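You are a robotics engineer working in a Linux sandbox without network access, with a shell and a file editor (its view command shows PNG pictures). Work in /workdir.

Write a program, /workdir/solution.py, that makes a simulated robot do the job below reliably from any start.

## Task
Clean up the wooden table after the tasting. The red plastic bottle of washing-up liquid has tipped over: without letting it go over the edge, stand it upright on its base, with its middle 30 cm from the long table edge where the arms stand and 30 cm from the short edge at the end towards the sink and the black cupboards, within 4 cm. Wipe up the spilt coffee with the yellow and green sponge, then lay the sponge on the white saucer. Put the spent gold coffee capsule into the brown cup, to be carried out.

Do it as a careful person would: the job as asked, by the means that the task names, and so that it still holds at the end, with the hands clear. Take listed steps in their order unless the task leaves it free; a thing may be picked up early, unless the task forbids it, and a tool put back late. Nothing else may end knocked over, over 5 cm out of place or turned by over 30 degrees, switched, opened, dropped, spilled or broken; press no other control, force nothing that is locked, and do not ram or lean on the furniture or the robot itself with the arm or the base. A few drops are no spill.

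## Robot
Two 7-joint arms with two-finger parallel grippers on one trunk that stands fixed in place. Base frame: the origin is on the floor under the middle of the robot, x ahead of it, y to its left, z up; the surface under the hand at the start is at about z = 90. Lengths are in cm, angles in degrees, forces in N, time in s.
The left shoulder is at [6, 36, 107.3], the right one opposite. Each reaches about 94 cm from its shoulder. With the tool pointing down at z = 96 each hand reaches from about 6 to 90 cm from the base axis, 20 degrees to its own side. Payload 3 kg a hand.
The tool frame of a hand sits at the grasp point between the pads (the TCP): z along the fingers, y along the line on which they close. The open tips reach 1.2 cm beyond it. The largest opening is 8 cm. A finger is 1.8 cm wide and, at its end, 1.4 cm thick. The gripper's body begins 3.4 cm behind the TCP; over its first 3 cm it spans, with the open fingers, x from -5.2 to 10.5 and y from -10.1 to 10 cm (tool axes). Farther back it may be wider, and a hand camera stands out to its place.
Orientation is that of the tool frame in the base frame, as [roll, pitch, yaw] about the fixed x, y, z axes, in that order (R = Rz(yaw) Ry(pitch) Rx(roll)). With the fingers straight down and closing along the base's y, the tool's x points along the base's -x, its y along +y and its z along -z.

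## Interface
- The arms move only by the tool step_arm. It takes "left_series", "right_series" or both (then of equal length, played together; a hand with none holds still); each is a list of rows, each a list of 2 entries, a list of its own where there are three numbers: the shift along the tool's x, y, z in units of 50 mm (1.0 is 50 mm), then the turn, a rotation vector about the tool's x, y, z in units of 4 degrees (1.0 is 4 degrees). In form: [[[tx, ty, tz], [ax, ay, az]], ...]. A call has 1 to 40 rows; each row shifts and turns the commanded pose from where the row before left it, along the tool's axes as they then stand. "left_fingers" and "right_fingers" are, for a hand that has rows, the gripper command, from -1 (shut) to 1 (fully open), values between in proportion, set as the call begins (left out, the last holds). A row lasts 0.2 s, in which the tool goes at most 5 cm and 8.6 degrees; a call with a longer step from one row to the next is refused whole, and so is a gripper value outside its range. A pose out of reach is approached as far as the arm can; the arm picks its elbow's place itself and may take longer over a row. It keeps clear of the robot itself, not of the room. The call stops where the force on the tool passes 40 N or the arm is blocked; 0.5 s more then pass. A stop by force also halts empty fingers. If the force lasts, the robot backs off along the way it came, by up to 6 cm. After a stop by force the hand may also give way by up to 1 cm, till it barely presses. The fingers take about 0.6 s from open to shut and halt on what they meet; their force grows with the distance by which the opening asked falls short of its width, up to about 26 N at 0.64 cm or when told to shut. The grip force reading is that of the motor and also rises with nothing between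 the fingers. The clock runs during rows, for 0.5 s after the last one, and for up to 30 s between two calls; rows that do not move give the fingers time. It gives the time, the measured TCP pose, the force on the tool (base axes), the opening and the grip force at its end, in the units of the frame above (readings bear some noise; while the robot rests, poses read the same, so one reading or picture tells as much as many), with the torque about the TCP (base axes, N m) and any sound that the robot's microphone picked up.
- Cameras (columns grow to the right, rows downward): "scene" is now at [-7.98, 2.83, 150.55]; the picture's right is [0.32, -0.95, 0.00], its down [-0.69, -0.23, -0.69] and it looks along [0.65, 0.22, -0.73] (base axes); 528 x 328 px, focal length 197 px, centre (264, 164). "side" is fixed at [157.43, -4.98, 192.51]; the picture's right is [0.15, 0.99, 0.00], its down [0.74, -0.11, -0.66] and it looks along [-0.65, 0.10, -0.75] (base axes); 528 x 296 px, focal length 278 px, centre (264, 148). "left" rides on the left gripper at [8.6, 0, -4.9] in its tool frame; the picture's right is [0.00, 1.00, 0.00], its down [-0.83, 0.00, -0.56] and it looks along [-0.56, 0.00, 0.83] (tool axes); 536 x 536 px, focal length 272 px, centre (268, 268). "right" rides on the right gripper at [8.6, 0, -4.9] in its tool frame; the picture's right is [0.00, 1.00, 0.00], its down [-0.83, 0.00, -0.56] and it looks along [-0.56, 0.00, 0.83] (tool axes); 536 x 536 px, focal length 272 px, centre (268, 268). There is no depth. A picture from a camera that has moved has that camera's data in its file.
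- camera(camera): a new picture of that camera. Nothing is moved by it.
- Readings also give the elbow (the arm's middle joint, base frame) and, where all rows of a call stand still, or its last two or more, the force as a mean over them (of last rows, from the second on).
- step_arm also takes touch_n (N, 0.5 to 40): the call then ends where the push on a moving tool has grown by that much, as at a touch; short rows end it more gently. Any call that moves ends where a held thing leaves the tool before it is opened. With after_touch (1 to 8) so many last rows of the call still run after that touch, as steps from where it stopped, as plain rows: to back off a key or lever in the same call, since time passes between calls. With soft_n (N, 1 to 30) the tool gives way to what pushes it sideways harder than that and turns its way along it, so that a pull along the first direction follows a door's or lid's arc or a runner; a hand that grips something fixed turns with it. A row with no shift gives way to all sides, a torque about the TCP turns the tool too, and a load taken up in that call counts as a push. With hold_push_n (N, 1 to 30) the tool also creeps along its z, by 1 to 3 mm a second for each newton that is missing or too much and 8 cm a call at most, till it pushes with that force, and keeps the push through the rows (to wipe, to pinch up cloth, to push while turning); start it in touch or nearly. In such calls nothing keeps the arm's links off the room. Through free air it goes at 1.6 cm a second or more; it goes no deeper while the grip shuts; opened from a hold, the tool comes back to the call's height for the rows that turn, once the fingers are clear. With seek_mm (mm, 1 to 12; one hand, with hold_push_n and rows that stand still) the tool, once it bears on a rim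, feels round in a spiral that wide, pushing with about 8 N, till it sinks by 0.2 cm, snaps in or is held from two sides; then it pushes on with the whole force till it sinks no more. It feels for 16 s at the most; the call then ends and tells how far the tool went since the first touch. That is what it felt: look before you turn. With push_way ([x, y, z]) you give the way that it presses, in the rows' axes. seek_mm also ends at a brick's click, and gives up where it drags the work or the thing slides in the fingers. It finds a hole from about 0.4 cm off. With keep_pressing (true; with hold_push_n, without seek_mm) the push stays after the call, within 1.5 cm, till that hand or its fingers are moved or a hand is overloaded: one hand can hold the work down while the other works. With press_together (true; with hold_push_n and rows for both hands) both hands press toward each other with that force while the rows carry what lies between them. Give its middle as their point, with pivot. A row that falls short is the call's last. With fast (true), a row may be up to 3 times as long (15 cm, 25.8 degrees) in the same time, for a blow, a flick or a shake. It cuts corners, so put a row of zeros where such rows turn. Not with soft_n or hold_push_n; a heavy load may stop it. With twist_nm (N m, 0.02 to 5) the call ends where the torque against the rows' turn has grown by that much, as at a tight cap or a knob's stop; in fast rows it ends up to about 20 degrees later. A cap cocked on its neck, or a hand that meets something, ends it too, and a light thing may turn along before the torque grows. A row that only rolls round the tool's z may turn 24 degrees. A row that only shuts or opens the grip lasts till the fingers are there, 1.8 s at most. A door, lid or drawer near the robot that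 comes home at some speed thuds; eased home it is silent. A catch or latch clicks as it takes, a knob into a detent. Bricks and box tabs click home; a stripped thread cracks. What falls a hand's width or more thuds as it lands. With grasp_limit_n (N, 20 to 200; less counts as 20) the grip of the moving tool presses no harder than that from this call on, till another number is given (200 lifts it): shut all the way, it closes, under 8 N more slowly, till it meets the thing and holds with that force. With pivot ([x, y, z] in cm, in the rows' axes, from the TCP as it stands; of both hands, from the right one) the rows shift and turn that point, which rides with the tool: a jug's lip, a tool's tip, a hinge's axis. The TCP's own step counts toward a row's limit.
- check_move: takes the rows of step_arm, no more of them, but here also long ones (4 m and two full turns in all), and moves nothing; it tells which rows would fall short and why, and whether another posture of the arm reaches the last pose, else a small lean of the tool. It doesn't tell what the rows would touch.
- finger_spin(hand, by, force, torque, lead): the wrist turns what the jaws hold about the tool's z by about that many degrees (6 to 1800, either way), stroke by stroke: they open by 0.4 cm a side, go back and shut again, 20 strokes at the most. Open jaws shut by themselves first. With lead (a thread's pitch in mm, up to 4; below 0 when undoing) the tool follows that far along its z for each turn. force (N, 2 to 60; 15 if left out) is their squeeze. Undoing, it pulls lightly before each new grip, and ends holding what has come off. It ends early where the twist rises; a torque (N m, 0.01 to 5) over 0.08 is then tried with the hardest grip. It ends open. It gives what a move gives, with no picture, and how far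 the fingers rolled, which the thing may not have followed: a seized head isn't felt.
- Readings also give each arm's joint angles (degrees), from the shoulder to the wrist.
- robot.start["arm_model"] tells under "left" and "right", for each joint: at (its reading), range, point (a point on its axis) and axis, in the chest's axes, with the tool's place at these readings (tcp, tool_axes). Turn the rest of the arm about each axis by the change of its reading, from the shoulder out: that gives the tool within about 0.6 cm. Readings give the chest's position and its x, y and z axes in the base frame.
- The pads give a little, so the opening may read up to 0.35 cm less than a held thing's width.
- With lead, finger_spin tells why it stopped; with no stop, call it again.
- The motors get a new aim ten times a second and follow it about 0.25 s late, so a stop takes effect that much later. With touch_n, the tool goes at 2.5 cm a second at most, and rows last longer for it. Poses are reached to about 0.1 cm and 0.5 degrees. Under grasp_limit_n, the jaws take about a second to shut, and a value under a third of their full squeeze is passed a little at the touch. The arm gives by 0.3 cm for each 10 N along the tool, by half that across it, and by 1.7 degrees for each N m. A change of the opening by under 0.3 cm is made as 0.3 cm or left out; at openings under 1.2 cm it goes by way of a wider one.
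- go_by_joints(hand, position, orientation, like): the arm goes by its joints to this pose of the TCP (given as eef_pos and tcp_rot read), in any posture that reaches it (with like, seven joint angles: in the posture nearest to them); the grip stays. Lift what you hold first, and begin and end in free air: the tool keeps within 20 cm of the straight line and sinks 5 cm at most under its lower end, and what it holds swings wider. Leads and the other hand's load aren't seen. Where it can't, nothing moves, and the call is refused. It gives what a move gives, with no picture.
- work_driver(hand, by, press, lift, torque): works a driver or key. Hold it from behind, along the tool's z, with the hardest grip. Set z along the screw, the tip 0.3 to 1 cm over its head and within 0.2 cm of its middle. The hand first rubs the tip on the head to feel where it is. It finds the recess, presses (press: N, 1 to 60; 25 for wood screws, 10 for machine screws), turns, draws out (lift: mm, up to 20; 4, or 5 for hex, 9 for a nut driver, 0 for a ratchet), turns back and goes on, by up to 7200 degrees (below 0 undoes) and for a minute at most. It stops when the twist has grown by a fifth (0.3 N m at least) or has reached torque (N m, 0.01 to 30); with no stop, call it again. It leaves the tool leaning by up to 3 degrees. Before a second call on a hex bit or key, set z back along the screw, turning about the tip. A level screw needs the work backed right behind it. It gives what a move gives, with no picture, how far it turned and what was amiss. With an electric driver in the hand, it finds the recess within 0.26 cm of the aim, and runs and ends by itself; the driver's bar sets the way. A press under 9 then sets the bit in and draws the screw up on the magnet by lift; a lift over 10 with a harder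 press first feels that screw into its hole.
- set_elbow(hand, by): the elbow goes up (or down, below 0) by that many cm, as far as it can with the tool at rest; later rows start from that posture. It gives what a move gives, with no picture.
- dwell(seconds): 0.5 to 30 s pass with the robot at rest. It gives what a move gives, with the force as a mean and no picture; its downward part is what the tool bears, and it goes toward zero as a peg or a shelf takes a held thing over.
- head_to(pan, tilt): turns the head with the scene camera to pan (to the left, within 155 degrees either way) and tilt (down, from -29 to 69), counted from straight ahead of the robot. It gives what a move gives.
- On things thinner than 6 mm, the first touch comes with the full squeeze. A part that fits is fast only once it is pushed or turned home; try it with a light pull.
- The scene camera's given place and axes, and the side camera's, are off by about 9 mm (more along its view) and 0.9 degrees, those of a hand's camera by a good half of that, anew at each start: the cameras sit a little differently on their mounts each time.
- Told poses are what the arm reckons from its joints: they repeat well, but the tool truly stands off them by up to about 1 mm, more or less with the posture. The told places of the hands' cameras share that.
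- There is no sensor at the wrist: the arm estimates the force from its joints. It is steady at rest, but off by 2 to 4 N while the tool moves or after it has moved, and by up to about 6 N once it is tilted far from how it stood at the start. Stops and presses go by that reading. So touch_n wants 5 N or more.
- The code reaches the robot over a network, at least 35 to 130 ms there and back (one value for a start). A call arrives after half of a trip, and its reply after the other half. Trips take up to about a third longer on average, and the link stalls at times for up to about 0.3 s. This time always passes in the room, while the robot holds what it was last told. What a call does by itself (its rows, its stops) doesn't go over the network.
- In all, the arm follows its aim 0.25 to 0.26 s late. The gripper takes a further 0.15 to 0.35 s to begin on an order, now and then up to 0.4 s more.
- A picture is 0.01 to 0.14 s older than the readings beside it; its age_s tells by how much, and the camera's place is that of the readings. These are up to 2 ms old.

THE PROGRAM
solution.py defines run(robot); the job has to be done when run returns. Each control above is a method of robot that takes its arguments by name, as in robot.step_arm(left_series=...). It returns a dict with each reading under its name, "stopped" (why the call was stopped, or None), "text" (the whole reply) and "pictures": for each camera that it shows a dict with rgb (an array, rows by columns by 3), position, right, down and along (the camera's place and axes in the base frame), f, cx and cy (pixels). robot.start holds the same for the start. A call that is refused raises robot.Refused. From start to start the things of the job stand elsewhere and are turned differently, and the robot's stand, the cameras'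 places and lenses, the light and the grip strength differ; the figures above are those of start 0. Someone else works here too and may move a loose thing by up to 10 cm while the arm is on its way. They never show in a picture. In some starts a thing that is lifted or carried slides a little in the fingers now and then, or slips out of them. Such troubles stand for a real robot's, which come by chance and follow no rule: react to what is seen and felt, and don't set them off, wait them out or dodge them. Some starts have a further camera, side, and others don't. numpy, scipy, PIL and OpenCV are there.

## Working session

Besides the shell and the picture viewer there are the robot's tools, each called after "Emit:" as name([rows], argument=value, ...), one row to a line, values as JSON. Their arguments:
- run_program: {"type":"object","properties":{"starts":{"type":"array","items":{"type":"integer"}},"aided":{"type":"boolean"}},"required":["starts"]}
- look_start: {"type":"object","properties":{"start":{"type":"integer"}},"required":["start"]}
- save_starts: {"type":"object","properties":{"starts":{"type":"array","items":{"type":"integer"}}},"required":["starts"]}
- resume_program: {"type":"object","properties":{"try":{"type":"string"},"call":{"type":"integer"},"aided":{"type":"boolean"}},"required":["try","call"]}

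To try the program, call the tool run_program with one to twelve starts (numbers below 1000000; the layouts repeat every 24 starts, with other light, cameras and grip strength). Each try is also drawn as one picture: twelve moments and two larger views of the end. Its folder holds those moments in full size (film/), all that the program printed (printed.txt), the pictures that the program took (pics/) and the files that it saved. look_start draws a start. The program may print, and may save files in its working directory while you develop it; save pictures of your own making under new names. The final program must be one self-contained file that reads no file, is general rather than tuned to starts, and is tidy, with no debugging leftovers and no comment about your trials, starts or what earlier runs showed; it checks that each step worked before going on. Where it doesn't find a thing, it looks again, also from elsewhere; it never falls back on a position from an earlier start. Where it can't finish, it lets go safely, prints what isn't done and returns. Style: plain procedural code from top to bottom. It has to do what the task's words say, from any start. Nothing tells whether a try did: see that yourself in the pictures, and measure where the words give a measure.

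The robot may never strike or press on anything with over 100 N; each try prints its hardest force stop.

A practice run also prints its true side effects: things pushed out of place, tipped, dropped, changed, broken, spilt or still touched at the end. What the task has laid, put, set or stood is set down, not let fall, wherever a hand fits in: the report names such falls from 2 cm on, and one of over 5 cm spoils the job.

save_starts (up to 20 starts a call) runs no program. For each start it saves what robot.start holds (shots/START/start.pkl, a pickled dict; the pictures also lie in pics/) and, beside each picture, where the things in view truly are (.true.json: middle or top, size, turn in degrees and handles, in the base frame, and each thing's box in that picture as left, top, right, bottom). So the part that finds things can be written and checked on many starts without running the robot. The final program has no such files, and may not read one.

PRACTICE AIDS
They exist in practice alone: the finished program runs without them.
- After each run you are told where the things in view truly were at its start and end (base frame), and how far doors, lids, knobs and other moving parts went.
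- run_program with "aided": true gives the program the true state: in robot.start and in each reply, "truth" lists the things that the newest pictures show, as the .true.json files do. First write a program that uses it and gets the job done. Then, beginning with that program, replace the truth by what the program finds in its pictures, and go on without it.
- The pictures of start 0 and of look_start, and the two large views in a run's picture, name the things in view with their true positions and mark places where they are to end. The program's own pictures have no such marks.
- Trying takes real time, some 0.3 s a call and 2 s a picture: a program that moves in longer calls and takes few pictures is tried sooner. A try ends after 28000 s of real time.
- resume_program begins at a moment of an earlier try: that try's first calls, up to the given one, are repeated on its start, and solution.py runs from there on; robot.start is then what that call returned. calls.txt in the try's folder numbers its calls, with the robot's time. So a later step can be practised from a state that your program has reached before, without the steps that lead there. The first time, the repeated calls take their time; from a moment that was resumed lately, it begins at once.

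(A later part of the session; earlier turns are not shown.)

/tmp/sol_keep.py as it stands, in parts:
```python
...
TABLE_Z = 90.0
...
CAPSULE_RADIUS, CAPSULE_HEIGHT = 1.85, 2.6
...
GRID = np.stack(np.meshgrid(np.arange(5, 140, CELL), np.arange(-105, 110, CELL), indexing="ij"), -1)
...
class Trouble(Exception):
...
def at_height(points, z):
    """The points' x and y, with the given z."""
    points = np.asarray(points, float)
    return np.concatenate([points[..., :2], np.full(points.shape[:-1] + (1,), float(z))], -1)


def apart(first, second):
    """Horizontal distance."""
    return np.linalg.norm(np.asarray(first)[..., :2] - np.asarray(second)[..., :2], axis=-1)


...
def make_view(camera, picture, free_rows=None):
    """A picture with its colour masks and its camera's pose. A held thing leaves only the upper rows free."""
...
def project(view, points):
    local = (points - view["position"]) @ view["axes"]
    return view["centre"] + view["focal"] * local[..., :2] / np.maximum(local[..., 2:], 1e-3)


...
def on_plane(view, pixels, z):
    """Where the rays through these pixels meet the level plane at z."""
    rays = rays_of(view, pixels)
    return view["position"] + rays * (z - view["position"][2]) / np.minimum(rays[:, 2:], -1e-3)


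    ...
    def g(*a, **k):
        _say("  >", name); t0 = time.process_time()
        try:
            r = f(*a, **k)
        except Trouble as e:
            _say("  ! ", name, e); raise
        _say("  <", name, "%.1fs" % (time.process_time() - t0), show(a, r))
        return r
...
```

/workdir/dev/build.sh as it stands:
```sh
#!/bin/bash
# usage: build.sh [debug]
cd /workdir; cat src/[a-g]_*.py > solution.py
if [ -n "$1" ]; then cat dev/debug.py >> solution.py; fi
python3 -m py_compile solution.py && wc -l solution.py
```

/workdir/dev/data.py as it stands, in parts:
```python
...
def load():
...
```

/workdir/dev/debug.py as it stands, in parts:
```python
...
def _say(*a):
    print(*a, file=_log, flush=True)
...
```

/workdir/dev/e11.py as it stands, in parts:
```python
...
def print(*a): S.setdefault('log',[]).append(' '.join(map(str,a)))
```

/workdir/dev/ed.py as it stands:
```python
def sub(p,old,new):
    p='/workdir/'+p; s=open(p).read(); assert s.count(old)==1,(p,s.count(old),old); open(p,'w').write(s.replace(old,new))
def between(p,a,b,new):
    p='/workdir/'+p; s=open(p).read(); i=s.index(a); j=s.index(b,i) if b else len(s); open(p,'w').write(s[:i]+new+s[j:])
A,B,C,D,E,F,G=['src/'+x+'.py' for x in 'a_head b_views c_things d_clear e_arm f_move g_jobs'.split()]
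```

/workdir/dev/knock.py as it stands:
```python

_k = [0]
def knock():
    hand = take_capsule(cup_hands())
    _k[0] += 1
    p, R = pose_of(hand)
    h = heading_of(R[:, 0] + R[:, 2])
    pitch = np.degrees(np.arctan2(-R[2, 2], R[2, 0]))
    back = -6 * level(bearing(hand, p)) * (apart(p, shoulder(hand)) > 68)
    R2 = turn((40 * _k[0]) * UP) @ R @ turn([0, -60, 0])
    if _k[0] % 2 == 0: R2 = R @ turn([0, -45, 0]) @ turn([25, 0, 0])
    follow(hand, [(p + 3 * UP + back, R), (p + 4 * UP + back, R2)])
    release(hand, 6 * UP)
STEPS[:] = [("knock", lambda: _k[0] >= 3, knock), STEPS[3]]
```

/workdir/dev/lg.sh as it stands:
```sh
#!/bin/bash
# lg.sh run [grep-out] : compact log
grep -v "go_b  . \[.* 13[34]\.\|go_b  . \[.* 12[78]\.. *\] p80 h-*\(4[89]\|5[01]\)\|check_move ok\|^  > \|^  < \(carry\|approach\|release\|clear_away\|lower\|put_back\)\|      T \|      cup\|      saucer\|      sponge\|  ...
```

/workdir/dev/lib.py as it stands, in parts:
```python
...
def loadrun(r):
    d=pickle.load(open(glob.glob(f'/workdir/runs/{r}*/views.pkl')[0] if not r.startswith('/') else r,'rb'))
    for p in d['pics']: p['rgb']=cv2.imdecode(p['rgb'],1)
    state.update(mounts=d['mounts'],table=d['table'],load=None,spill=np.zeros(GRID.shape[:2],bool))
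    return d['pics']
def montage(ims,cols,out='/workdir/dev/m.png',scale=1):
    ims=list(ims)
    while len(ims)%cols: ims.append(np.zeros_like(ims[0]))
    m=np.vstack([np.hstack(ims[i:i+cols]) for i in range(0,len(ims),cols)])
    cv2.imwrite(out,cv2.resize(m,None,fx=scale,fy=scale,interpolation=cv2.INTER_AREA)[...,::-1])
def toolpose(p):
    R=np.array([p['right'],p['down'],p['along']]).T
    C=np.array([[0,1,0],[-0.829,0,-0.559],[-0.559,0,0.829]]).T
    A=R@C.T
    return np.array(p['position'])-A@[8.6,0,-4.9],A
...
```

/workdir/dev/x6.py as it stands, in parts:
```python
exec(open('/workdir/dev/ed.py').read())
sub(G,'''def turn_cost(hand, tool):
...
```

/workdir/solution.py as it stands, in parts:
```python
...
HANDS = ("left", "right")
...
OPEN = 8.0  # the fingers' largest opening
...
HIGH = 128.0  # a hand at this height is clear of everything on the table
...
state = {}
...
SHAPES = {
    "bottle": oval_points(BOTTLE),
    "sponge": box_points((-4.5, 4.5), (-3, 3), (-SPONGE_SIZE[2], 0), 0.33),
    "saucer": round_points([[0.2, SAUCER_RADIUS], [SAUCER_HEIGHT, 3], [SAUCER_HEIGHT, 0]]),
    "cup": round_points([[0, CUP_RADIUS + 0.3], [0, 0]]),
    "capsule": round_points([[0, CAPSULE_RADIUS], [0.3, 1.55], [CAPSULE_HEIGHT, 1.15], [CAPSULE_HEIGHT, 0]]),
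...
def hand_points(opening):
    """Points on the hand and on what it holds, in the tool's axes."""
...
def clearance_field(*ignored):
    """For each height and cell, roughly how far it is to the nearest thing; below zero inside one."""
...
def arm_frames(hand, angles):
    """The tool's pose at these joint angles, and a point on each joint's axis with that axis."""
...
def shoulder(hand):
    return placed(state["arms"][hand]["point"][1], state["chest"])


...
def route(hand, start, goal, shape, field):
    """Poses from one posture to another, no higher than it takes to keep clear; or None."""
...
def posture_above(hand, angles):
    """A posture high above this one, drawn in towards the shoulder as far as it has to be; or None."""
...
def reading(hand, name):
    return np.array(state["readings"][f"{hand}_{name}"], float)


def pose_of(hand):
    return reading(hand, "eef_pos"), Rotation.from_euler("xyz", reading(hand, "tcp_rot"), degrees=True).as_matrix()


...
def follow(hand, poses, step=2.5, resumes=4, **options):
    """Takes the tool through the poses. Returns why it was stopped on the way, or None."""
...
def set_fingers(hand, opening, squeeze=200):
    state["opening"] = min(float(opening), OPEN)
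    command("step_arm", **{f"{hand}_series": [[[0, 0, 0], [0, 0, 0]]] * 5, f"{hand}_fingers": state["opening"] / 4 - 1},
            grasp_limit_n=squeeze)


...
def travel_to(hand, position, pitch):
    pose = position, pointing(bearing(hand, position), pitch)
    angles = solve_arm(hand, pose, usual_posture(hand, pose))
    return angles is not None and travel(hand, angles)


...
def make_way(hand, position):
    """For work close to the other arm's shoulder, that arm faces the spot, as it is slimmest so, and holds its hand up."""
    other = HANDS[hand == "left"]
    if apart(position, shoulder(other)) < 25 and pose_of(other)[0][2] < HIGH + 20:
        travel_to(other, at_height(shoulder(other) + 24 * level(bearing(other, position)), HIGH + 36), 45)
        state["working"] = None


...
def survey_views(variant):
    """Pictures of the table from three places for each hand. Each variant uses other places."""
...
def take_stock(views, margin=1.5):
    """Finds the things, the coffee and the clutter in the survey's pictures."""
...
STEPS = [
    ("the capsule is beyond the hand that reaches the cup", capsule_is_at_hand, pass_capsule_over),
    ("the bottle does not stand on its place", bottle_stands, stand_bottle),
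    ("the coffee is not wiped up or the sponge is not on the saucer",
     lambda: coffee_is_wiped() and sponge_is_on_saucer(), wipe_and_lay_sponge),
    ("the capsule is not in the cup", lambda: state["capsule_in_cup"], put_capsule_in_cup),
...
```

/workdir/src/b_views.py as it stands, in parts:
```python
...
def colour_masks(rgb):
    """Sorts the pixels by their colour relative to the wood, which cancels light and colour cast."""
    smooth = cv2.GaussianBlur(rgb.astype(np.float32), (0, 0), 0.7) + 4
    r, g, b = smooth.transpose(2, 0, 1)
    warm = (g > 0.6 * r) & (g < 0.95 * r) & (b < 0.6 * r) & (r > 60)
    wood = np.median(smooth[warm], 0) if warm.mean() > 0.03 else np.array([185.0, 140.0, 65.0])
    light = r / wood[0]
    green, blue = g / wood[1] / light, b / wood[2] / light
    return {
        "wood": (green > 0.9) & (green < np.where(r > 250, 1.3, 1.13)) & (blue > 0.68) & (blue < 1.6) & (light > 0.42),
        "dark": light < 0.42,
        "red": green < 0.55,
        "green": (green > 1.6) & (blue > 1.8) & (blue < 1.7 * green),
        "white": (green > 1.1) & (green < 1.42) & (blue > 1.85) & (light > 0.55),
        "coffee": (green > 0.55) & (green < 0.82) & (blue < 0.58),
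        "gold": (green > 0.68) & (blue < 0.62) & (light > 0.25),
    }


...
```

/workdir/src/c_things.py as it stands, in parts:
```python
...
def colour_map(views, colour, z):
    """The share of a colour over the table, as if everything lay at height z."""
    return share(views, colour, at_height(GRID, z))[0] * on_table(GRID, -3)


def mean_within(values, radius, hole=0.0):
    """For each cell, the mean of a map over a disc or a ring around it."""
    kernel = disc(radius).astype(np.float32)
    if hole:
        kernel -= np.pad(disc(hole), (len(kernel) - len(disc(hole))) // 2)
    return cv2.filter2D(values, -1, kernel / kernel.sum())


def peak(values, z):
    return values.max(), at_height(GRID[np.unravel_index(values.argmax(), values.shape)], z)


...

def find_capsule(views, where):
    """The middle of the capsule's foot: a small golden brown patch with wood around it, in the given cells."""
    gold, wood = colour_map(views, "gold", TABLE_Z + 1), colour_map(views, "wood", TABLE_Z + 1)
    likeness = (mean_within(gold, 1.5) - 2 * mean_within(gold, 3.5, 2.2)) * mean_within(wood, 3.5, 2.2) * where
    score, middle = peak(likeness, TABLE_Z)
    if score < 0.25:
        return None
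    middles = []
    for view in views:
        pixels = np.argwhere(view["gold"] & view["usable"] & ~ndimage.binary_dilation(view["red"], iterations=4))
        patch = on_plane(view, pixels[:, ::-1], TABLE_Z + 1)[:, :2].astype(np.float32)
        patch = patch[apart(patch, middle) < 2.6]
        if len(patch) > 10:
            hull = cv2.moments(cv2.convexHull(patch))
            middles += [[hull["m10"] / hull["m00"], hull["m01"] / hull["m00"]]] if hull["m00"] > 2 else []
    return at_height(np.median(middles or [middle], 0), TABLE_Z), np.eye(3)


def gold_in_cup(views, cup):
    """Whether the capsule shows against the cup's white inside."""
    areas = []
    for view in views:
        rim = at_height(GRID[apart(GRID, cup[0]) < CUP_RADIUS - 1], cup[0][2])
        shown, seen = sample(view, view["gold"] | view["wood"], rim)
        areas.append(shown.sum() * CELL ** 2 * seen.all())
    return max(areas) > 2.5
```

View /workdir/dev/m.png

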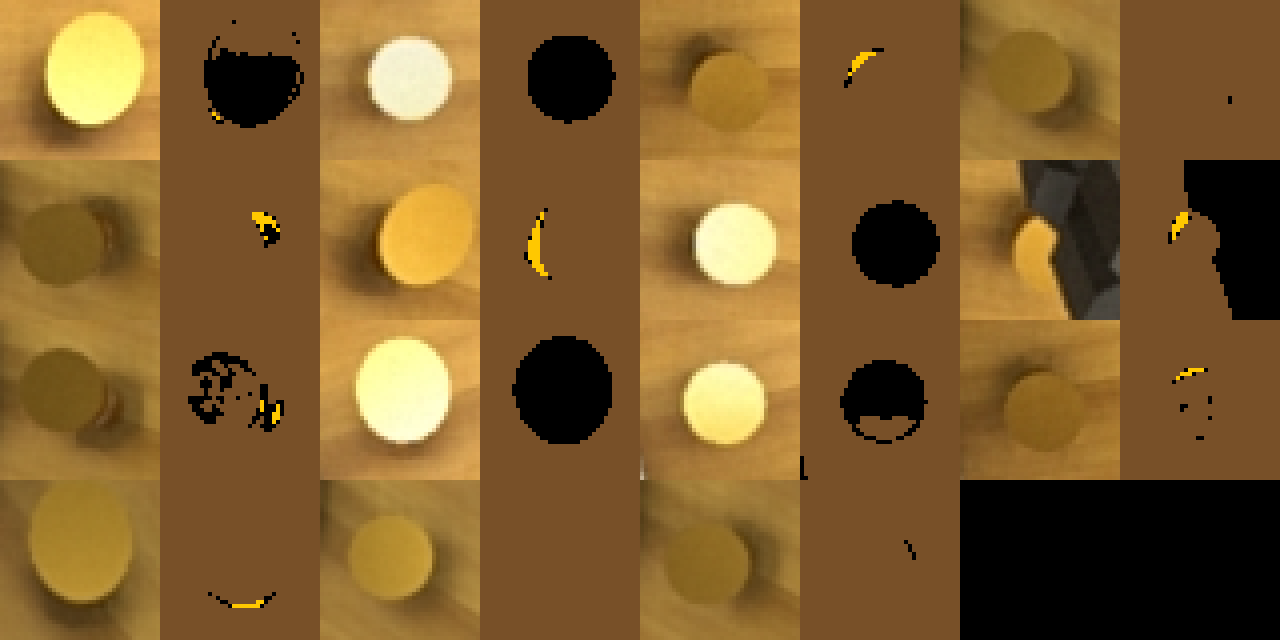

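```bash
cd /workdir && cat > dev/e1.py <<'EOF'
exec(open('/workdir/dev/ed.py').read())
sub(B,'''        "gold": (green > 0.68) & (blue < 0.62) & (light > 0.25),
''','''        "gold": (green > 0.68) & (blue < 0.62) & (light > 0.25),
        "foil": (green > 0.88) & (blue > 0.62) & (blue < 0.82) | (r > 240) & (g > 0.9 * r),  # dull or glaring
''')
between(C,'def find_capsule(','def gold_in_cup(','''def find_capsule(views, where):
    """The middle of the capsule's foot, in the given cells: a small golden patch with wood around it.

    Upside down, it shows its foil instead.
    """
    for colour, z in (("gold", TABLE_Z + 1), ("foil", TABLE_Z + CAPSULE_HEIGHT)):
        shown, wood = colour_map(views, colour, z), colour_map(views, "wood", z)
        likeness = (mean_within(shown, 1.5) - 2 * mean_within(shown, 3.5, 2.2)) * mean_within(wood, 3.5, 2.2) * where
        score, middle = peak(likeness, TABLE_Z)
        if score > 0.25:
            break
    else:
        return None
    middles = []
    for view in views:
        pixels = np.argwhere(view[colour] & view["usable"] & ~ndimage.binary_dilation(view["red"], iterations=4))
        patch = on_plane(view, pixels[:, ::-1], z)[:, :2].astype(np.float32)
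        patch = patch[apart(patch, middle) < 2.6]
        if len(patch) > 10:
            hull = cv2.moments(cv2.convexHull(patch))
            middles += [[hull["m10"] / hull["m00"], hull["m01"] / hull["m00"]]] if hull["m00"] > 2 else []
    return at_height(np.median(middles or [middle], 0), TABLE_Z), np.eye(3)


''')
EOF
python3 dev/e1.py
cat > dev/t31.py <<'EOF'
exec(open('/workdir/dev/lib.py').read())
def sc(views,colour,z,where):
    shown, wood = colour_map(views, colour, z), colour_map(views, "wood", z)
    likeness = (mean_within(shown, 1.5) - 2 * mean_within(shown, 3.5, 2.2)) * mean_within(wood, 3.5, 2.2) * where
    return peak(likeness, TABLE_Z)
for d in sorted(sum([glob.glob('/workdir/runs/'+g+'*/views.pkl') for g in sys.argv[1:]],[])):
    P=loadrun(d); i=0; out=[]; seen=set()
    while i<len(P):
        j=i
        while j<len(P) and toolpose(P[j])[0][2]>132 and j-i<6: j+=1
        if j==i: i+=1; continue
        T=P[j-1]['truth']['coffee capsule']; key=(str(T['centre']),tuple(np.round(P[i]['position'])))
        V=[make_view(p['cam'],p) for p in P[i:j]]; i0,i=i,j
        if key in seen: continue
        seen.add(key); c=np.array(T['centre'])
        near=apart(GRID,c)<2
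        a=sc(V,'foil',92.6,near); b=sc(V,'foil',92.6,~(apart(GRID,c)<5)); g=sc(V,'gold',91,near)
        f=find_capsule(V,apart(GRID,c)<1000)
        out.append('%d t%d g%.2f f%.2f/%.2f e%.1f'%(i0,T.get('tilt',0),g[0],a[0],b[0],-1 if f is None else apart(f[0],c)))
    print(d.split('/')[-2],' | '.join(out),flush=True)
EOF
python3 dev/t31.py 033 026
```

```text
026_start55 0 t0 g0.52 f0.13/0.48 e0.2 | 8 t0 g0.49 f0.14/0.55 e0.6 | 17 t0 g0.50 f0.21/0.45 e0.4 | 35 t0 g0.07 f0.02/0.47 e60.4
026_start58 0 t0 g0.52 f0.19/0.55 e0.1 | 29 t0 g0.11 f0.02/0.50 e90.0
026_start66 0 t0 g0.56 f0.26/0.54 e0.5 | 9 t0 g0.53 f0.20/0.68 e0.4 | 27 t0 g0.09 f0.03/0.58 e95.0
026_start68 0 t0 g0.39 f0.12/0.65 e0.0 | 9 t0 g0.51 f0.22/0.49 e0.1 | 27 t0 g0.07 f0.01/0.49 e69.8
026_start69 0 t0 g0.54 f0.13/0.66 e0.1 | 9 t0 g0.56 f0.12/0.57 e0.1 | 27 t0 g0.05 f0.01/0.62 e77.3
026_start70 0 t0 g0.52 f0.27/0.58 e0.1 | 9 t0 g0.49 f0.28/0.53 e0.1 | 27 t0 g0.08 f0.02/0.49 e63.9
026_start71 0 t0 g0.57 f0.18/0.58 e0.0 | 9 t0 g0.59 f0.16/0.50 e0.1 | 27 t0 g0.07 f0.02/0.54 e80.3
026_start73 0 t0 g0.52 f0.20/0.67 e0.1 | 8 t0 g0.63 f0.18/0.60 e0.0 | 36 t0 g0.04 f0.02/0.61 e64.3
026_start74 0 t0 g0.40 f0.12/0.47 e0.3 | 16 t0 g0.38 f0.20/0.50 e0.3 | 23 t0 g0.48 f0.16/0.58 e0.3 | 46 t0 g0.44 f0.10/0.53 e0.5 | 52 t0 g0.43 f0.18/0.53 e0.4 | 58 t0 g0.46 f0.20/0.56 e0.4 | 82 t0 g0.45 f0.15/0.48 e0.4
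026_start76 0 t0 g0.50 f0.14/0.55 e0.3 | 27 t0 g0.08 f0.01/0.52 e61.8
026_start79 0 t0 g0.45 f0.18/0.52 e0.4 | 9 t0 g0.48 f0.16/0.44 e0.1 | 27 t0 g0.07 f0.01/0.48 e64.3
026_start83 0 t0 g0.60 f0.15/0.54 e0.2 | 7 t0 g0.44 f0.19/0.49 e0.1 | 15 t0 g0.62 f0.08/0.61 e0.1 | 22 t0 g0.44 f0.26/0.55 e0.1 | 32 t0 g0.55 f0.09/0.54 e0.1 | 50 t0 g0.07 f0.02/0.63 e82.5
033_start1 0 t0 g0.48 f0.19/0.57 e0.2 | 7 t0 g0.51 f0.13/0.53 e0.2 | 14 t180 g0.02 f0.75/0.52 e0.2 | 20 t180 g0.11 f0.79/0.44 e0.3 | 26 t180 g0.01 f0.89/0.53 e0.2
033_start16 0 t0 g0.46 f0.19/0.41 e0.2 | 7 t0 g0.45 f0.09/0.48 e0.0 | 14 t107 g0.15 f0.08/0.43 e43.8 | 20 t107 g0.22 f0.05/0.48 e59.5 | 26 t107 g0.11 f0.07/0.47 e41.7
033_start22 0 t0 g0.55 f0.19/0.56 e0.1 | 7 t0 g0.53 f0.15/0.65 e0.1 | 14 t0 g0.52 f0.19/0.51 e0.1 | 21 t107 g0.62 f0.11/0.56 e0.5 | 30 t107 g0.08 f0.01/0.60 e63.0
033_start8 0 t0 g0.60 f0.20/0.57 e0.2 | 7 t107 g0.83 f0.09/0.51 e0.2 | 14 t0 g0.47 f0.18/0.47 e0.0 | 21 t107 g0.48 f0.13/0.51 e0.2 | 30 t107 g0.04 f0.01/0.47 e64.9
```

```bash
cd /workdir && cat > dev/t32.py <<'EOF'
exec(open('/workdir/dev/lib.py').read())
ims=[]
for r in ('026_start73','033_start1','026_start66'):
    P=loadrun('/workdir/runs/%s/views.pkl'%r); i0=14 if '033' in r else 0
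    V=[make_view(p['cam'],p) for p in P[i0:i0+6]]
    shown, wood = colour_map(V, 'foil', 92.6), colour_map(V, "wood", 92.6)
    lk=(mean_within(shown, 1.5) - 2 * mean_within(shown, 3.5, 2.2)) * mean_within(wood, 3.5, 2.2)
    s,m=peak(lk,92.6); print(s,m)
    im=np.dstack([shown,np.clip(lk,0,1),wood*0.3])*255
    ims.append(cv2.resize(im.astype(np.uint8)[::-1,::-1],(536,536)))
    v=min(V,key=lambda v:np.linalg.norm(project(v,m)-[268,200])); im=v['rgb'].copy(); cv2.circle(im,tuple(np.rint(project(v,m)).astype(int).tolist()),20,(0,0,255),1); ims.append(im)
montage([ims[i] for i in (0,2,4,1,3,5)],3,scale=0.8)
EOF
python3 dev/t32.py
```

```text
0.67006284 [ 75.5 -41.   92.6]
0.7538649 [57.5 21.  92.6]
0.54101956 [24.  27.5 92.6]
```

View /workdir/dev/m.png

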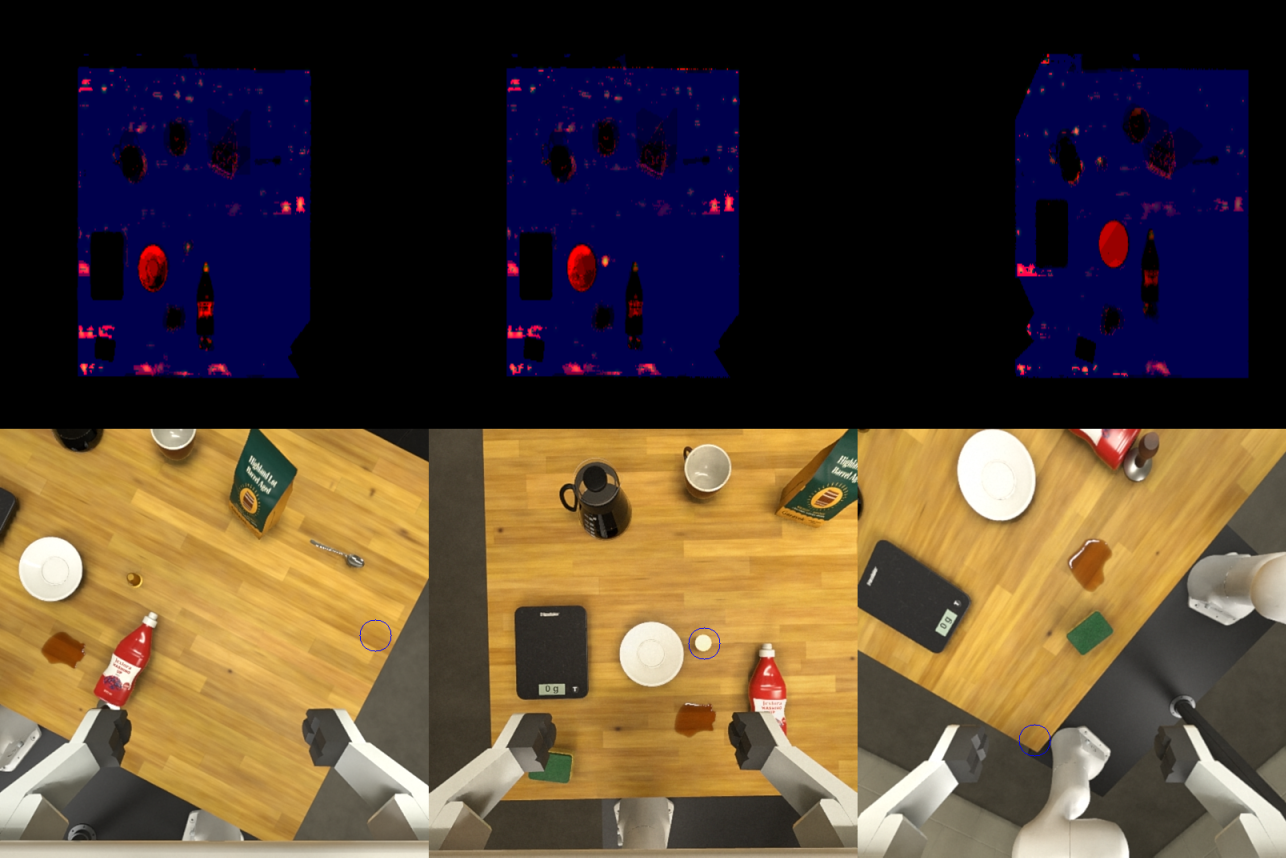

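```bash
cd /workdir && cat > dev/e1.py <<'EOF'
exec(open('/workdir/dev/ed.py').read())
sub(B,'''| (r > 240) & (g > 0.9 * r),  # dull or glaring''','''| (g > 1.28 * wood[1]),  # dull or glaring''')
sub(C,'''    for colour, z in (("gold", TABLE_Z + 1), ("foil", TABLE_Z + CAPSULE_HEIGHT)):''','''    for colour, z, least in (("gold", TABLE_Z + 1, 0.25), ("foil", TABLE_Z + CAPSULE_HEIGHT, 0.65)):''')
sub(C,'''        if score > 0.25:
            break''','''        if score > least:
            break''')
EOF
python3 dev/e1.py; python3 dev/t31.py 033_start1 026_start7; bash dev/lg.sh 033_start8 | awk '$1>=60 && $1<=95 || !($1+0)' | grep -v '^      ' | sed -n 1,200p | cut -c1-170 | grep -n -A32 '^7[0-9] ' | head -70
```

```text
026_start70 0 t0 g0.52 f0.30/0.58 e0.1 | 9 t0 g0.49 f0.31/0.53 e0.1 | 27 t0 g0.08 f0.01/0.49 e-1.0
026_start71 0 t0 g0.57 f0.25/0.58 e0.0 | 9 t0 g0.59 f0.23/0.50 e0.1 | 27 t0 g0.07 f0.01/0.54 e-1.0
026_start73 0 t0 g0.52 f0.22/0.67 e0.1 | 8 t0 g0.63 f0.20/0.60 e0.0 | 36 t0 g0.04 f0.01/0.61 e-1.0
026_start74 0 t0 g0.40 f0.17/0.57 e0.3 | 16 t0 g0.38 f0.19/0.50 e0.3 | 23 t0 g0.48 f0.18/0.58 e0.3 | 46 t0 g0.44 f0.11/0.53 e0.5 | 52 t0 g0.43 f0.20/0.53 e0.4 | 58 t0 g0.46 f0.21/0.56 e0.4 | 82 t0 g0.45 f0.15/0.48 e0.4
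026_start76 0 t0 g0.50 f0.13/0.55 e0.3 | 27 t0 g0.08 f0.01/0.52 e-1.0
026_start79 0 t0 g0.45 f0.28/0.61 e0.4 | 9 t0 g0.48 f0.24/0.44 e0.1 | 27 t0 g0.07 f0.00/0.48 e-1.0
033_start1 0 t0 g0.48 f0.19/0.57 e0.2 | 7 t0 g0.51 f0.14/0.55 e0.2 | 14 t180 g0.02 f0.90/0.56 e0.1 | 20 t180 g0.11 f0.79/0.47 e0.2 | 26 t180 g0.01 f0.90/0.54 e0.2
033_start16 0 t0 g0.46 f0.27/0.54 e0.2 | 7 t0 g0.45 f0.22/0.49 e0.0 | 14 t107 g0.15 f0.06/0.58 e-1.0 | 20 t107 g0.22 f0.01/0.48 e-1.0 | 26 t107 g0.11 f0.07/0.53 e-1.0
18:71 t143 go_b r [ 28. -62. 128.] p80 h-50 w8.0 g0.3 F[-0.4 -0.3 -1.2] 
19- bottle [39.9 1.8 92.4] x[1.0, -0.02, 0.01] z[-0.01, 0.0, 1.0]
20- coffee 57.0 in_cup False goal [ 54.8 -22.8 90. ]
21- < make_way 0.0s 
22:72 t152 go_b l [ 61.1 9.7 128. ] p70 h-106 w8.0 g0.1 F[ 0. -1.2 -2.1] 
23:74 t157 series=22 l [ 61.2 9.7 100.5] p70 h-106 w8.0 g0.1 F[-0.3 -1.7 -0.1] 
24- pics 20
25- < look_closer 0.0s capsule [60.4 6.6 90. ] shift [0.04, -0.12, 0.0]
26:76 t159 series=5 fingers=0.4 l [ 61.2 9.7 100.5] p70 h-106 w5.6 g0.0 F[-0.2 -1.7 -0.1] 
27:77 t163 series=20 touch=7 l [60.4 6.6 92.1] p70 h-107 w5.6 g0.1 F[ 1.1 -1.8 -1.8] 
28:78 t166 series=5 fingers=-1.0 grasp=20 l [60.4 6.7 92. ] p70 h-107 w2.7 g18.4 F[ 0. -0.8 -0.4] 
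29:79 t168 series=4 l [60.3 6.7 94.4] p70 h-107 w2.7 g17.8 F[ 0. -0.9 -0.9] 
30-80 t171 series=24 l [60.3 6.6 97.8] p99 h-71 w2.7 g17.8 F[-0.8 -1.3 0.7] 
31-81 t173 series=5 fingers=-0.08 l [60.3 6.6 97.8] p99 h-71 w3.6 g0.1 F[-0.9 -1.3 0.9] 
32-82 t175 series=7 l [60.2 6.5 99.4] p99 h-71 w3.6 g0.1 F[-0.1 -1. -0.4] 
33-83 t176 series=9 l [ 60.1 6.5 101. ] p99 h-71 w3.6 g0.1 F[-1.2 -0.6 -0.6] 
34-84 t178 series=5 fingers=1.0 l [ 60.1 6.5 101. ] p99 h-71 w8.0 g0.1 F[-1.3 -0.6 -0.5] 
35- pics 21 22 23
36-92 t195 go_b l [ 28. 62. 128.] p80 h50 w8.0 g0.2 F[ 1.8 -1.2 -0.2] 
37- pics 24 25 26
38- bottle [39.8 1.9 92.5] x[1.0, -0.02, 0.01] z[-0.01, 0.0, 1.0]
39- coffee 61.5 in_cup False goal [ 54.8 -22.8 90. ]
40- < make_way 0.0s 
41- pics 27
42- < look_closer 0.0s capsule [49.3 10.6 90. ] shift [0.1, 0.01, 0.0]
43- pics 28
44- fit cup agreed 20.0 of 20.7
45- < look_closer 0.0s cup [93.9 22.1 95.9] shift [0.08, -0.02, 0.0]
46- pics 29
47- fit cup agreed 11.2 of 15.6
48- < look_closer 0.0s cup [93.9 22.1 95.9] shift [0.02, 0.02, 0.0]
49- pics 30 31 32
50- pics 33 34 35
51- bottle [39.8 1.8 92.5] x[1.0, -0.02, 0.01] z[-0.01, 0.0, 1.0]
52- coffee 62.0 in_cup True goal [ 54.8 -22.8 90. ]
```

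```bash
cd /workdir && cat > dev/e1.py <<'EOF'
exec(open('/workdir/dev/ed.py').read())
between(F,'def park():','def make_way(','''def rise(hand):
    """Takes a hand up till it is clear of the table. Where it gets stuck, it eases the joints off their limits."""
    low, high = state["arms"][hand]["range"].T
    for margin in (0, 15, 30, 45):
        (position, axes), angles = pose_of(hand), reading(hand, "joint angles")
        if position[2] > HIGH - 5:
            return
        above = posture_above(hand, np.clip(angles, low + margin, high - margin))
        shape = hand_points(reading(hand, "grip_width"))
        path = above is not None and route(hand, angles, above, shape, clearance_field())
        follow(hand, path or [(at_height(position, HIGH), axes)], 3.5)


def park():
    """Takes the working hand up and out of the other's way, with its fingers open."""
    hand = state["working"]
    if hand is None:
        return
    rise(hand)
    if reading(hand, "grip_width") < OPEN - 0.2:
        set_fingers(hand, OPEN)
    travel_to(hand, at_height(shoulder(hand) + [22, 26 if hand == "left" else -26, 0], HIGH), 80)
    state["working"] = None


''')
EOF
python3 dev/e1.py; bash dev/build.sh debug; cat dev/knock.py >> solution.py; python3 -c "
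import pickle;s=pickle.load(open('/workdir/shots/0/start.pkl','rb'));print(s['arm_model']['left']['range'],s['arm_model']['right']['range'])"; sed -n 80,86p runs/033_start8/calls.txt | cut -c1-300
```

```text
1553 solution.py
[[-164.0, 164.0], [-99.0, 99.0], [-164.0, 164.0], [6.0, 174.0], [-164.0, 164.0], [-33.0, 179.0], [-209.0, 119.0]] [[-164.0, 164.0], [-99.0, 99.0], [-164.0, 164.0], [6.0, 174.0], [-164.0, 164.0], [-33.0, 179.0], [-209.0, 119.0]]
80 171.4 s step_arm
81 173.4 s step_arm
82 174.6 s step_arm
83 175.6 s step_arm
84 177.8 s step_arm
85 185.5 s go_by_joints
86 188.0 s go_by_joints
```

Emit:
run_program(starts=[1,8], aided=true)

```text
start 1: the program ran to its end; ended at 294 s after 137 calls; force stops 0; side effects: sponge was laid on the spill, not wiped over it; picture: runs/034_start1/film.png
truly, at the start (base frame, cm): washing-up liquid middle [45.9, 6.8, 92.5], turned -91.0 degrees; tasting table top [70.0, 12.4, 90.0], turned -90.0 degrees; sponge middle [29.7, 57.1, 91.6]; saucer middle [55.2, 33.2, 91.0], turned -118.0 degrees; coffee capsule middle [62.1, 15.3, 91.3], turned -116.0 degrees; coffee cup middle [96.0, 21.3, 92.9], turned -142.0 degrees; kitchen scale tare button middle [47.4, 51.2, 91.9], slid to -0.0 (shut 0.0, open 0.2); tamper middle [31.9, 6.7, 94.1], turned -90.0 degrees; kitchen scale middle [56.0, 56.7, 90.9], turned -90.0 degrees
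truly, at the end (base frame, cm): washing-up liquid middle [45.9, 6.8, 92.5], turned -91.0 degrees; tasting table top [70.0, 12.4, 90.0], turned -90.0 degrees; sponge middle [29.7, 57.1, 91.6]; saucer middle [55.2, 33.2, 91.0], turned -118.0 degrees; coffee capsule middle [95.5, 20.4, 92.0], turned 10.0 degrees; coffee cup middle [96.0, 21.3, 92.9], turned -142.0 degrees; kitchen scale tare button middle [47.4, 51.2, 91.9], slid to -0.0 (shut 0.0, open 0.2)
truly, parts that move: kitchen scale tare button slides from 0 (shut) to 2 (open) mm: -0 at the start, -0 to -0 on the way, -0 at the end
All done.
clock 294 calls 137

start 8: the program ran to its end; ended at 318 s after 160 calls; force stops 0; side effects: sponge was laid on the spill, not wiped over it; picture: runs/034_start8/film.png
truly, at the start (base frame, cm): washing-up liquid middle [50.9, 1.6, 92.5], turned -91.0 degrees; tasting table top [75.0, 7.4, 90.0], turned -90.0 degrees; sponge middle [47.9, 36.2, 91.6]; saucer middle [74.5, 29.6, 91.0], turned 167.0 degrees; coffee capsule middle [68.9, 6.0, 91.3], turned 120.0 degrees; coffee cup middle [95.2, 22.0, 92.9], turned 175.0 degrees; kitchen scale tare button middle [52.4, 46.0, 91.9], slid to -0.0 (shut 0.0, open 0.2); tamper middle [36.9, 1.5, 94.1], turned -90.0 degrees
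truly, at the end (base frame, cm): washing-up liquid middle [50.9, 1.6, 92.5], turned -91.0 degrees; tasting table top [75.0, 7.4, 90.0], turned -90.0 degrees; sponge middle [47.9, 36.2, 91.6]; saucer middle [74.5, 29.6, 91.0], turned 167.0 degrees; coffee capsule middle [93.2, 21.7, 92.0], turned -28.0 degrees; coffee cup middle [95.2, 21.9, 92.9], turned 174.0 degrees
truly, parts that move: kitchen scale tare button slides from 0 (shut) to 2 (open) mm: -0 at the start, -0 to -0 on the way, -0 at the end
Looking again: the capsule is not in the hand.
All done.
clock 318 calls 160
```

```bash
cd /workdir && for r in 034_start1 034_start8; do echo $r; grep -E "T coffee capsule|fingers=-1|look_closer.*capsule" runs/$r/log.txt | cut -c1-150; done; grep -E '^(7[6-9]|8[0-9]|9[0-9]|10[0-9]) ' runs/034_start8/log.txt | cut -c1-150
```

```text
034_start1
      T coffee capsule [62.1, 15.3, 91.3] yaw -116.0 tilt 0
  < look_closer 0.0s capsule [62.2 15.2 90. ] shift [-0.04, -0.0, 0.0]
22 t47 step series=5 fingers=-1.0 grasp=20 l [62.2 15.3 92.1] p70 h-3 w2.7 g17.9 F[3.1 1.6 2.4]  
      T coffee capsule [60.5, 13.8, 91.3] yaw -68.0 tilt 0
  < look_closer 0.0s capsule [60.7 13.7 90. ] shift [-0.02, -0.2, 0.0]
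50 t108 step series=5 fingers=-1.0 grasp=20 l [60.6 13.7 92. ] p62 h-76 w2.7 g17.3 F[2.5 1.2 2.7]  
      T coffee capsule [58.7, 15.7, 91.3] yaw -85.0 tilt 0
  < look_closer 0.1s capsule [58.9 15.5 90. ] shift [-0.03, -0.29, 0.0]
78 t174 step series=5 fingers=-1.0 grasp=20 l [58.9 15.5 92.1] p62 h-63 w2.7 g17.6 F[3.5 2.5 0.4]  
      T coffee capsule [55.2, 14.9, 91.3] yaw -57.0 tilt 0
  < look_closer 0.1s capsule [55.3 14.8 90. ] shift [0.05, -0.21, 0.0]
109 t240 step series=5 fingers=-1.0 grasp=20 l [55.4 14.8 92. ] p70 h-77 w2.7 g17.6 F[1.8 1.8 2.9]  
      T coffee capsule [95.5, 20.4, 92.0] yaw 10.0 tilt 0
034_start8
      T coffee capsule [68.9, 6.0, 91.3] yaw 120.0 tilt 0
  < look_closer 0.0s capsule [68.9  6.  90. ] shift [-0.02, 0.09, 0.0]
22 t49 step series=5 fingers=-1.0 grasp=20 l [68.9  6.  92. ] p70 h-26 w0.0 g7.7 F[ 0.2 -0.8 -0.1]  
      T coffee capsule [68.4, -0.5, 91.3] yaw 126.0 tilt 0
  < look_closer 0.0s capsule [68.5 -0.5 90. ] shift [-0.11, 0.08, 0.0]
49 t101 step series=5 fingers=-1.0 grasp=20 l [68.5 -0.5 92.1] p80 h-24 w2.6 g17.6 F[-0.2 -1.1  0.9]  
      T coffee capsule [74.2, 11.5, 91.4] yaw 77.0 tilt 107
  < look_closer 0.0s capsule [74.5 11.6 90. ] shift [-0.04, 0.14, 0.0]
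77 t157 step series=5 fingers=-1.0 grasp=20 l [74.5 11.5 92.1] p70 h-20 w3.2 g17.5 F[ 1.3 -0.1  0.4]  
      T coffee capsule [59.6, 15.1, 91.4] yaw 88.0 tilt 107
  < look_closer 0.0s capsule [59.4 15.1 90. ] shift [-0.03, -0.01, 0.0]
105 t213 step series=5 fingers=-1.0 grasp=20 l [59.5 15.1 92. ] p70 h-33 w3.2 g20.0 F[-0.1 -0.2 -1.4]  
      T coffee capsule [64.0, 9.8, 91.3] yaw -121.0 tilt 0
  < look_closer 0.1s capsule [64.1  9.7 90. ] shift [-0.04, -0.04, 0.0]
133 t273 step series=5 fingers=-1.0 grasp=20 l [64.   9.8 92.1] p62 h-66 w2.7 g18.7 F[ 0.1  0.7 -0.5]  
      T coffee capsule [93.2, 21.7, 92.0] yaw -28.0 tilt 0
76 t154 step series=20 touch=7 l [74.5 11.5 92.1] p70 h-20 w5.6 g0.1 F[1.2 0.  0.4]  
77 t157 step series=5 fingers=-1.0 grasp=20 l [74.5 11.5 92.1] p70 h-20 w3.2 g17.5 F[ 1.3 -0.1  0.4]  
78 t158 step series=4 l [74.5 11.6 94.3] p70 h-20 w3.2 g17.7 F[ 0.5 -0.4 -1.5]  
79 t161 step series=12 l [68.9 13.6 98.4] p117 h19 w3.2 g17.9 F[-2.1 -2.4 -0.6]  
80 t163 step series=5 fingers=0.05 grasp=200 l [68.9 13.6 98.4] p117 h19 w4.2 g0.0 F[-2.  -1.7 -0.7]  
81 t165 step series=7 l [ 68.8  13.6 104.4] p117 h19 w4.2 g0.0 F[-2.1 -1.7 -0.2]  
82 t170 step series=21 l [ 57.6  17.6 128. ] p117 h18 w4.2 g0.1 F[ 0.  -1.5  1.1]  
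83 t172 step series=5 fingers=1.0 grasp=200 l [ 57.6  17.6 128. ] p117 h18 w8.0 g0.0 F[ 0.6 -2.   0.3]  
84 t175 go_b  l [ 28.  62. 128.] p80 h50 w8.0 g0.1 F[ 1.4 -1.7 -0.6]  
85 t178 go_b  l [ 36.   30.3 134. ] p72 h-11 w8.0 g0.0 F[ 0.4 -1.6 -0.8]  
86 camera left pic 21
87 t179 go_b  l [ 54.   30.2 134. ] p56 h-7 w8.0 g0.1 F[ 0.3  0.7 -0.3]  
88 camera left pic 22
89 t182 go_b  l [ 79.8  30.3 134. ] p56 h-5 w8.0 g0.0 F[ 0.3 -0.1 -0.4]  
90 camera left pic 23
91 t184 go_b  l [ 28.  62. 128.] p80 h49 w8.0 g0.1 F[ 0.  -1.8  0.4]  
92 t188 go_b  r [ 36.  -15.7 134. ] p72 h34 w8.0 g0.0 F[-0.1  0.8 -2. ]  
93 camera right pic 24
94 t189 go_b  r [ 54.1 -15.8 134. ] p56 h23 w8.0 g0.0 F[-1.9  0.5 -0.6]  
95 camera right pic 25
96 t191 go_b  r [ 77.2 -15.8 133.9] p56 h16 w8.0 g0.0 F[ 0.3  0.2 -0.8]  
97 camera right pic 26
98 t194 go_b  r [ 28. -62. 128.] p80 h-50 w8.0 g0.0 F[-0.8 -0.4 -2.8]  
99 t198 go_b  l [ 56.9  16.8 127.9] p70 h-33 w8.0 g0.0 F[ 0.6 -0.6 -1.2]  
100 check_move ok
101 t204 step series=22 l [ 56.9  16.9 100.6] p70 h-34 w8.0 g0.0 F[ 1.8  0.1 -0.6]  
102 camera left pic 27
103 t205 step series=5 fingers=0.4 grasp=200 l [ 56.9  16.9 100.6] p70 h-34 w5.6 g0.1 F[ 1.8  0.1 -0.6]  
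104 t210 step series=20 touch=7 l [59.5 15.1 92.1] p70 h-33 w5.6 g0.1 F[-0.2 -0.2 -1.4]  
105 t213 step series=5 fingers=-1.0 grasp=20 l [59.5 15.1 92. ] p70 h-33 w3.2 g20.0 F[-0.1 -0.2 -1.4]  
106 t214 step series=4 l [59.4 15.1 94.3] p70 h-33 w3.2 g20.7 F[ 0.2 -1.4 -0.9]  
107 t219 step series=24 l [59.4 15.2 98.4] p130 h90 w3.2 g20.6 F[ 1.2 -0.3 -1.2]  
108 t221 step series=5 fingers=0.04 grasp=200 l [59.4 15.2 98.3] p130 h90 w4.2 g0.0 F[ 1.6 -0.7 -1.2]  
109 t223 step series=7 l [ 59.5  15.2 104.3] p130 h90 w4.2 g0.1 F[ 0.9 -0.7 -1.5]  
```

```bash
cd /workdir && cat > dev/res.py <<'EOF'

def begin(robot):
    start = pickle.load(open('/workdir/shots/0/start.pkl', 'rb'))
    state.update(
        robot=robot, readings=dict(robot.start), mounts={hand: np.zeros(6) for hand in HANDS},
        arms={hand: {key: np.array(value, float) for key, value in start["arm_model"][hand].items()} for hand in HANDS},
        chest=(np.array(start["chest position"], float), np.array(start["chest axes"], float).T),
        things=dict.fromkeys(SHAPES), clutter=np.full(GRID.shape[:2], TABLE_Z), spill=np.zeros(GRID.shape[:2], bool),
        load=None, opening=OPEN, working=WORKING, way_out=[])
    d = pickle.load(open('/workdir/runs/%s/views.pkl' % RUN, 'rb'))
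    state.update(mounts=d['mounts'], table=d['table'])
    for p in d['pics']: p['rgb'] = cv2.imdecode(p['rgb'], 1)
    take_stock([make_view(p['cam'], p) for p in d['pics'][I0:I0 + 6]])
    _say(reading(WORKING, "joint angles"))
    park()
    return survey_views(0)
STEPS[:] = STEPS[3:]
EOF
bash dev/build.sh debug; cat dev/res.py >> solution.py; echo 'RUN,I0,WORKING="033_start8",14,"left"' >> solution.py; grep -E 'pic 1[34]$' runs/033_start1/log.txt; grep -B8 'pic 14$' runs/033_start1/log.txt | cut -c1-120
```

```text
1553 solution.py
47 camera left pic 13
59 camera left pic 14
54 t116 step series=7 l [ 60.7  13.8 104.3] p118 h-31 w3.7 g0.0 F[3.1 0.1 0.3]  
  < release 0.0s 
  > clear_away
55 t121 step series=21 l [ 60.6  13.9 128. ] p117 h-31 w3.7 g0.0 F[3.6 0.6 0.8]  
56 t123 step series=5 fingers=1.0 grasp=200 l [ 60.6  13.9 128. ] p117 h-31 w8.0 g0.0 F[3.2 1.1 0.6]  
57 t130 go_b  l [ 28.  62. 128.] p80 h50 w8.0 g0.1 F[3.8 1.8 0.6]  
  < clear_away 0.2s 
58 t133 go_b  l [ 36.   35.1 134. ] p72 h-1 w8.0 g0.1 F[1.4 2.6 0.5]  
59 camera left pic 14
```

Emit:
resume_program(try="033_start8", call=82, aided=true)

```text
start 8: the program ran to its end; ended at 287 s after 55 calls; force stops 0; side effects: sponge was laid on the spill, not wiped over it; picture: runs/035_start8/film.png
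truly, at the start (base frame, cm): washing-up liquid middle [50.9, 1.6, 92.5], turned -91.0 degrees; tasting table top [75.0, 7.4, 90.0], turned -90.0 degrees; sponge middle [47.9, 36.2, 91.6]; saucer middle [74.5, 29.6, 91.0], turned 167.0 degrees; coffee capsule middle [68.9, 6.0, 91.3], turned 120.0 degrees; coffee cup middle [95.2, 22.0, 92.9], turned 175.0 degrees; kitchen scale tare button middle [52.4, 46.0, 91.9], slid to -0.0 (shut 0.0, open 0.2); tamper middle [36.9, 1.5, 94.1], turned -90.0 degrees
truly, at the end (base frame, cm): washing-up liquid middle [50.9, 1.6, 92.5], turned -91.0 degrees; tasting table top [75.0, 7.4, 90.0], turned -90.0 degrees; sponge middle [47.9, 36.2, 91.6]; saucer middle [74.5, 29.6, 91.0], turned 167.0 degrees; coffee capsule middle [94.0, 23.8, 92.3], turned -10.0 degrees; coffee cup middle [95.2, 22.0, 92.9], turned 175.0 degrees
truly, parts that move: kitchen scale tare button slides from 0 (shut) to 2 (open) mm: -0 at the start, -0 to -0 on the way, -0 at the end
All done.
clock 287 calls 55
```

```bash
cd /workdir && grep -vE '^      ' runs/035_start8/log.txt | head -16 | cut -c1-170; bash dev/build.sh debug; cat dev/res.py >> solution.py; echo 'RUN,I0,WORKING="033_start1",7,"left"' >> solution.py
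```

```text
  > take_stock
  < take_stock 1.2s 
[  76.9   85.7 -104.3   87.2   86.8  124.1  118.6]
1 t177 step series=9 l [ 60.1   6.6 101. ] p99 h-71 w3.6 g0.1 F[-0.5 -2.  -1.5]  
2 t178 step series=8 l [ 60.    6.5 102. ] p99 h-71 w3.6 g0.1 F[ 0.9 -1.4  1.4]  
3 t180 step series=8 l [ 60.    6.7 105.2] p99 h-72 w3.6 g0.1 F[-0.1 -1.5 -0.2]  
4 t181 step series=7 l [ 59.8   6.5 106.2] p99 h-72 w3.6 g0.0 F[-1.2 -1.4 -0.8]  
5 t183 step series=5 fingers=1.0 grasp=200 l [ 59.8   6.5 106.2] p99 h-72 w8.0 g0.1 F[-1.  -1.7 -0.7]  
6 t191 go_b  l [ 28.  62. 128.] p80 h50 w8.0 g0.0 F[ 0.3 -2.1 -0.5]  
7 t193 go_b  l [ 36.   30.3 134. ] p72 h-11 w8.0 g0.0 F[ 0.7 -0.4 -0.8]  
8 camera left pic 0
9 t195 go_b  l [ 54.   30.2 134. ] p56 h-7 w8.0 g0.1 F[ 2.  -0.2  0. ]  
10 camera left pic 1
11 t197 go_b  l [ 79.8  30.3 133.9] p56 h-4 w8.0 g0.1 F[ 0.9 -0.3  0.5]  
12 camera left pic 2
13 t200 go_b  l [ 28.   61.9 128. ] p80 h50 w8.0 g0.1 F[-0.4 -2.   0.3]  
1553 solution.py
```

Emit:
resume_program(try="033_start1", call=57, aided=true)

```text
start 1: the program ran to its end; ended at 216 s after 49 calls; force stops 0; side effects: sponge was laid on the spill, not wiped over it; picture: runs/036_start1/film.png
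truly, at the start (base frame, cm): washing-up liquid middle [45.9, 6.8, 92.5], turned -91.0 degrees; tasting table top [70.0, 12.4, 90.0], turned -90.0 degrees; sponge middle [29.7, 57.1, 91.6]; saucer middle [55.2, 33.2, 91.0], turned -118.0 degrees; coffee capsule middle [62.1, 15.3, 91.3], turned -116.0 degrees; coffee cup middle [96.0, 21.3, 92.9], turned -142.0 degrees; kitchen scale tare button middle [47.4, 51.2, 91.9], slid to -0.0 (shut 0.0, open 0.2); tamper middle [31.9, 6.7, 94.1], turned -90.0 degrees; kitchen scale middle [56.0, 56.7, 90.9], turned -90.0 degrees
truly, at the end (base frame, cm): washing-up liquid middle [45.9, 6.8, 92.5], turned -91.0 degrees; tasting table top [70.0, 12.4, 90.0], turned -90.0 degrees; sponge middle [29.7, 57.1, 91.6]; saucer middle [55.2, 33.2, 91.0], turned -118.0 degrees; coffee capsule middle [93.9, 20.9, 92.3], turned -126.0 degrees; coffee cup middle [96.0, 21.3, 92.9], turned -142.0 degrees; kitchen scale tare button middle [47.4, 51.2, 91.9], slid to -0.0 (shut 0.0, open 0.2)
truly, parts that move: kitchen scale tare button slides from 0 (shut) to 2 (open) mm: -0 at the start, -0 to -0 on the way, -0 at the end
All done.
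clock 216 calls 49
```

```bash
cd /workdir && cat > dev/e1.py <<'EOF'
exec(open('/workdir/dev/ed.py').read())
between(F,'def rise(hand):','def park(','''def rise(hand):
    """Takes a hand up till it is clear of the table. Where it gets stuck, it turns its joints off their limits."""
    low, high = state["arms"][hand]["range"].T
    for margin in (0, 15, 30, 45):
        if pose_of(hand)[0][2] > HIGH - 5:
            return
        if margin:
            eased = np.clip(reading(hand, "joint angles"), low + margin, high - margin)
            follow(hand, [(pose_of(hand)[0], arm_frames(hand, eased)[0][1])], touch_n=10)
        (position, axes), angles = pose_of(hand), reading(hand, "joint angles")
        above, shape = posture_above(hand, angles), hand_points(reading(hand, "grip_width"))
        path = above is not None and route(hand, angles, above, shape, clearance_field())
        follow(hand, path or [(at_height(position, HIGH), axes)], 3.5)


''')
EOF
python3 dev/e1.py; bash dev/build.sh debug; cat dev/res.py >> solution.py; echo 'RUN,I0,WORKING="033_start8",14,"left"; STEPS[:]=[]' >> solution.py
```

```text
1555 solution.py
```

Emit:
resume_program(try="033_start8", call=82, aided=true)

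```text
start 8: the program ran to its end; ended at 212 s after 19 calls; force stops 0; side effects: sponge was laid on the spill, not wiped over it; picture: runs/037_start8/film.png
truly, at the start (base frame, cm): washing-up liquid middle [50.9, 1.6, 92.5], turned -91.0 degrees; tasting table top [75.0, 7.4, 90.0], turned -90.0 degrees; sponge middle [47.9, 36.2, 91.6]; saucer middle [74.5, 29.6, 91.0], turned 167.0 degrees; coffee capsule middle [68.9, 6.0, 91.3], turned 120.0 degrees; coffee cup middle [95.2, 22.0, 92.9], turned 175.0 degrees; kitchen scale tare button middle [52.4, 46.0, 91.9], slid to -0.0 (shut 0.0, open 0.2); tamper middle [36.9, 1.5, 94.1], turned -90.0 degrees
truly, at the end (base frame, cm): washing-up liquid middle [50.9, 1.6, 92.5], turned -91.0 degrees; tasting table top [75.0, 7.4, 90.0], turned -90.0 degrees; sponge middle [47.9, 36.2, 91.6]; saucer middle [74.5, 29.6, 91.0], turned 167.0 degrees; coffee capsule middle [49.4, 10.5, 91.4], turned -120.0 degrees; coffee cup middle [95.2, 22.0, 92.9], turned 175.0 degrees
truly, parts that move: kitchen scale tare button slides from 0 (shut) to 2 (open) mm: -0 at the start, -0 to -0 on the way, -0 at the end
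All done.
clock 212 calls 19
```

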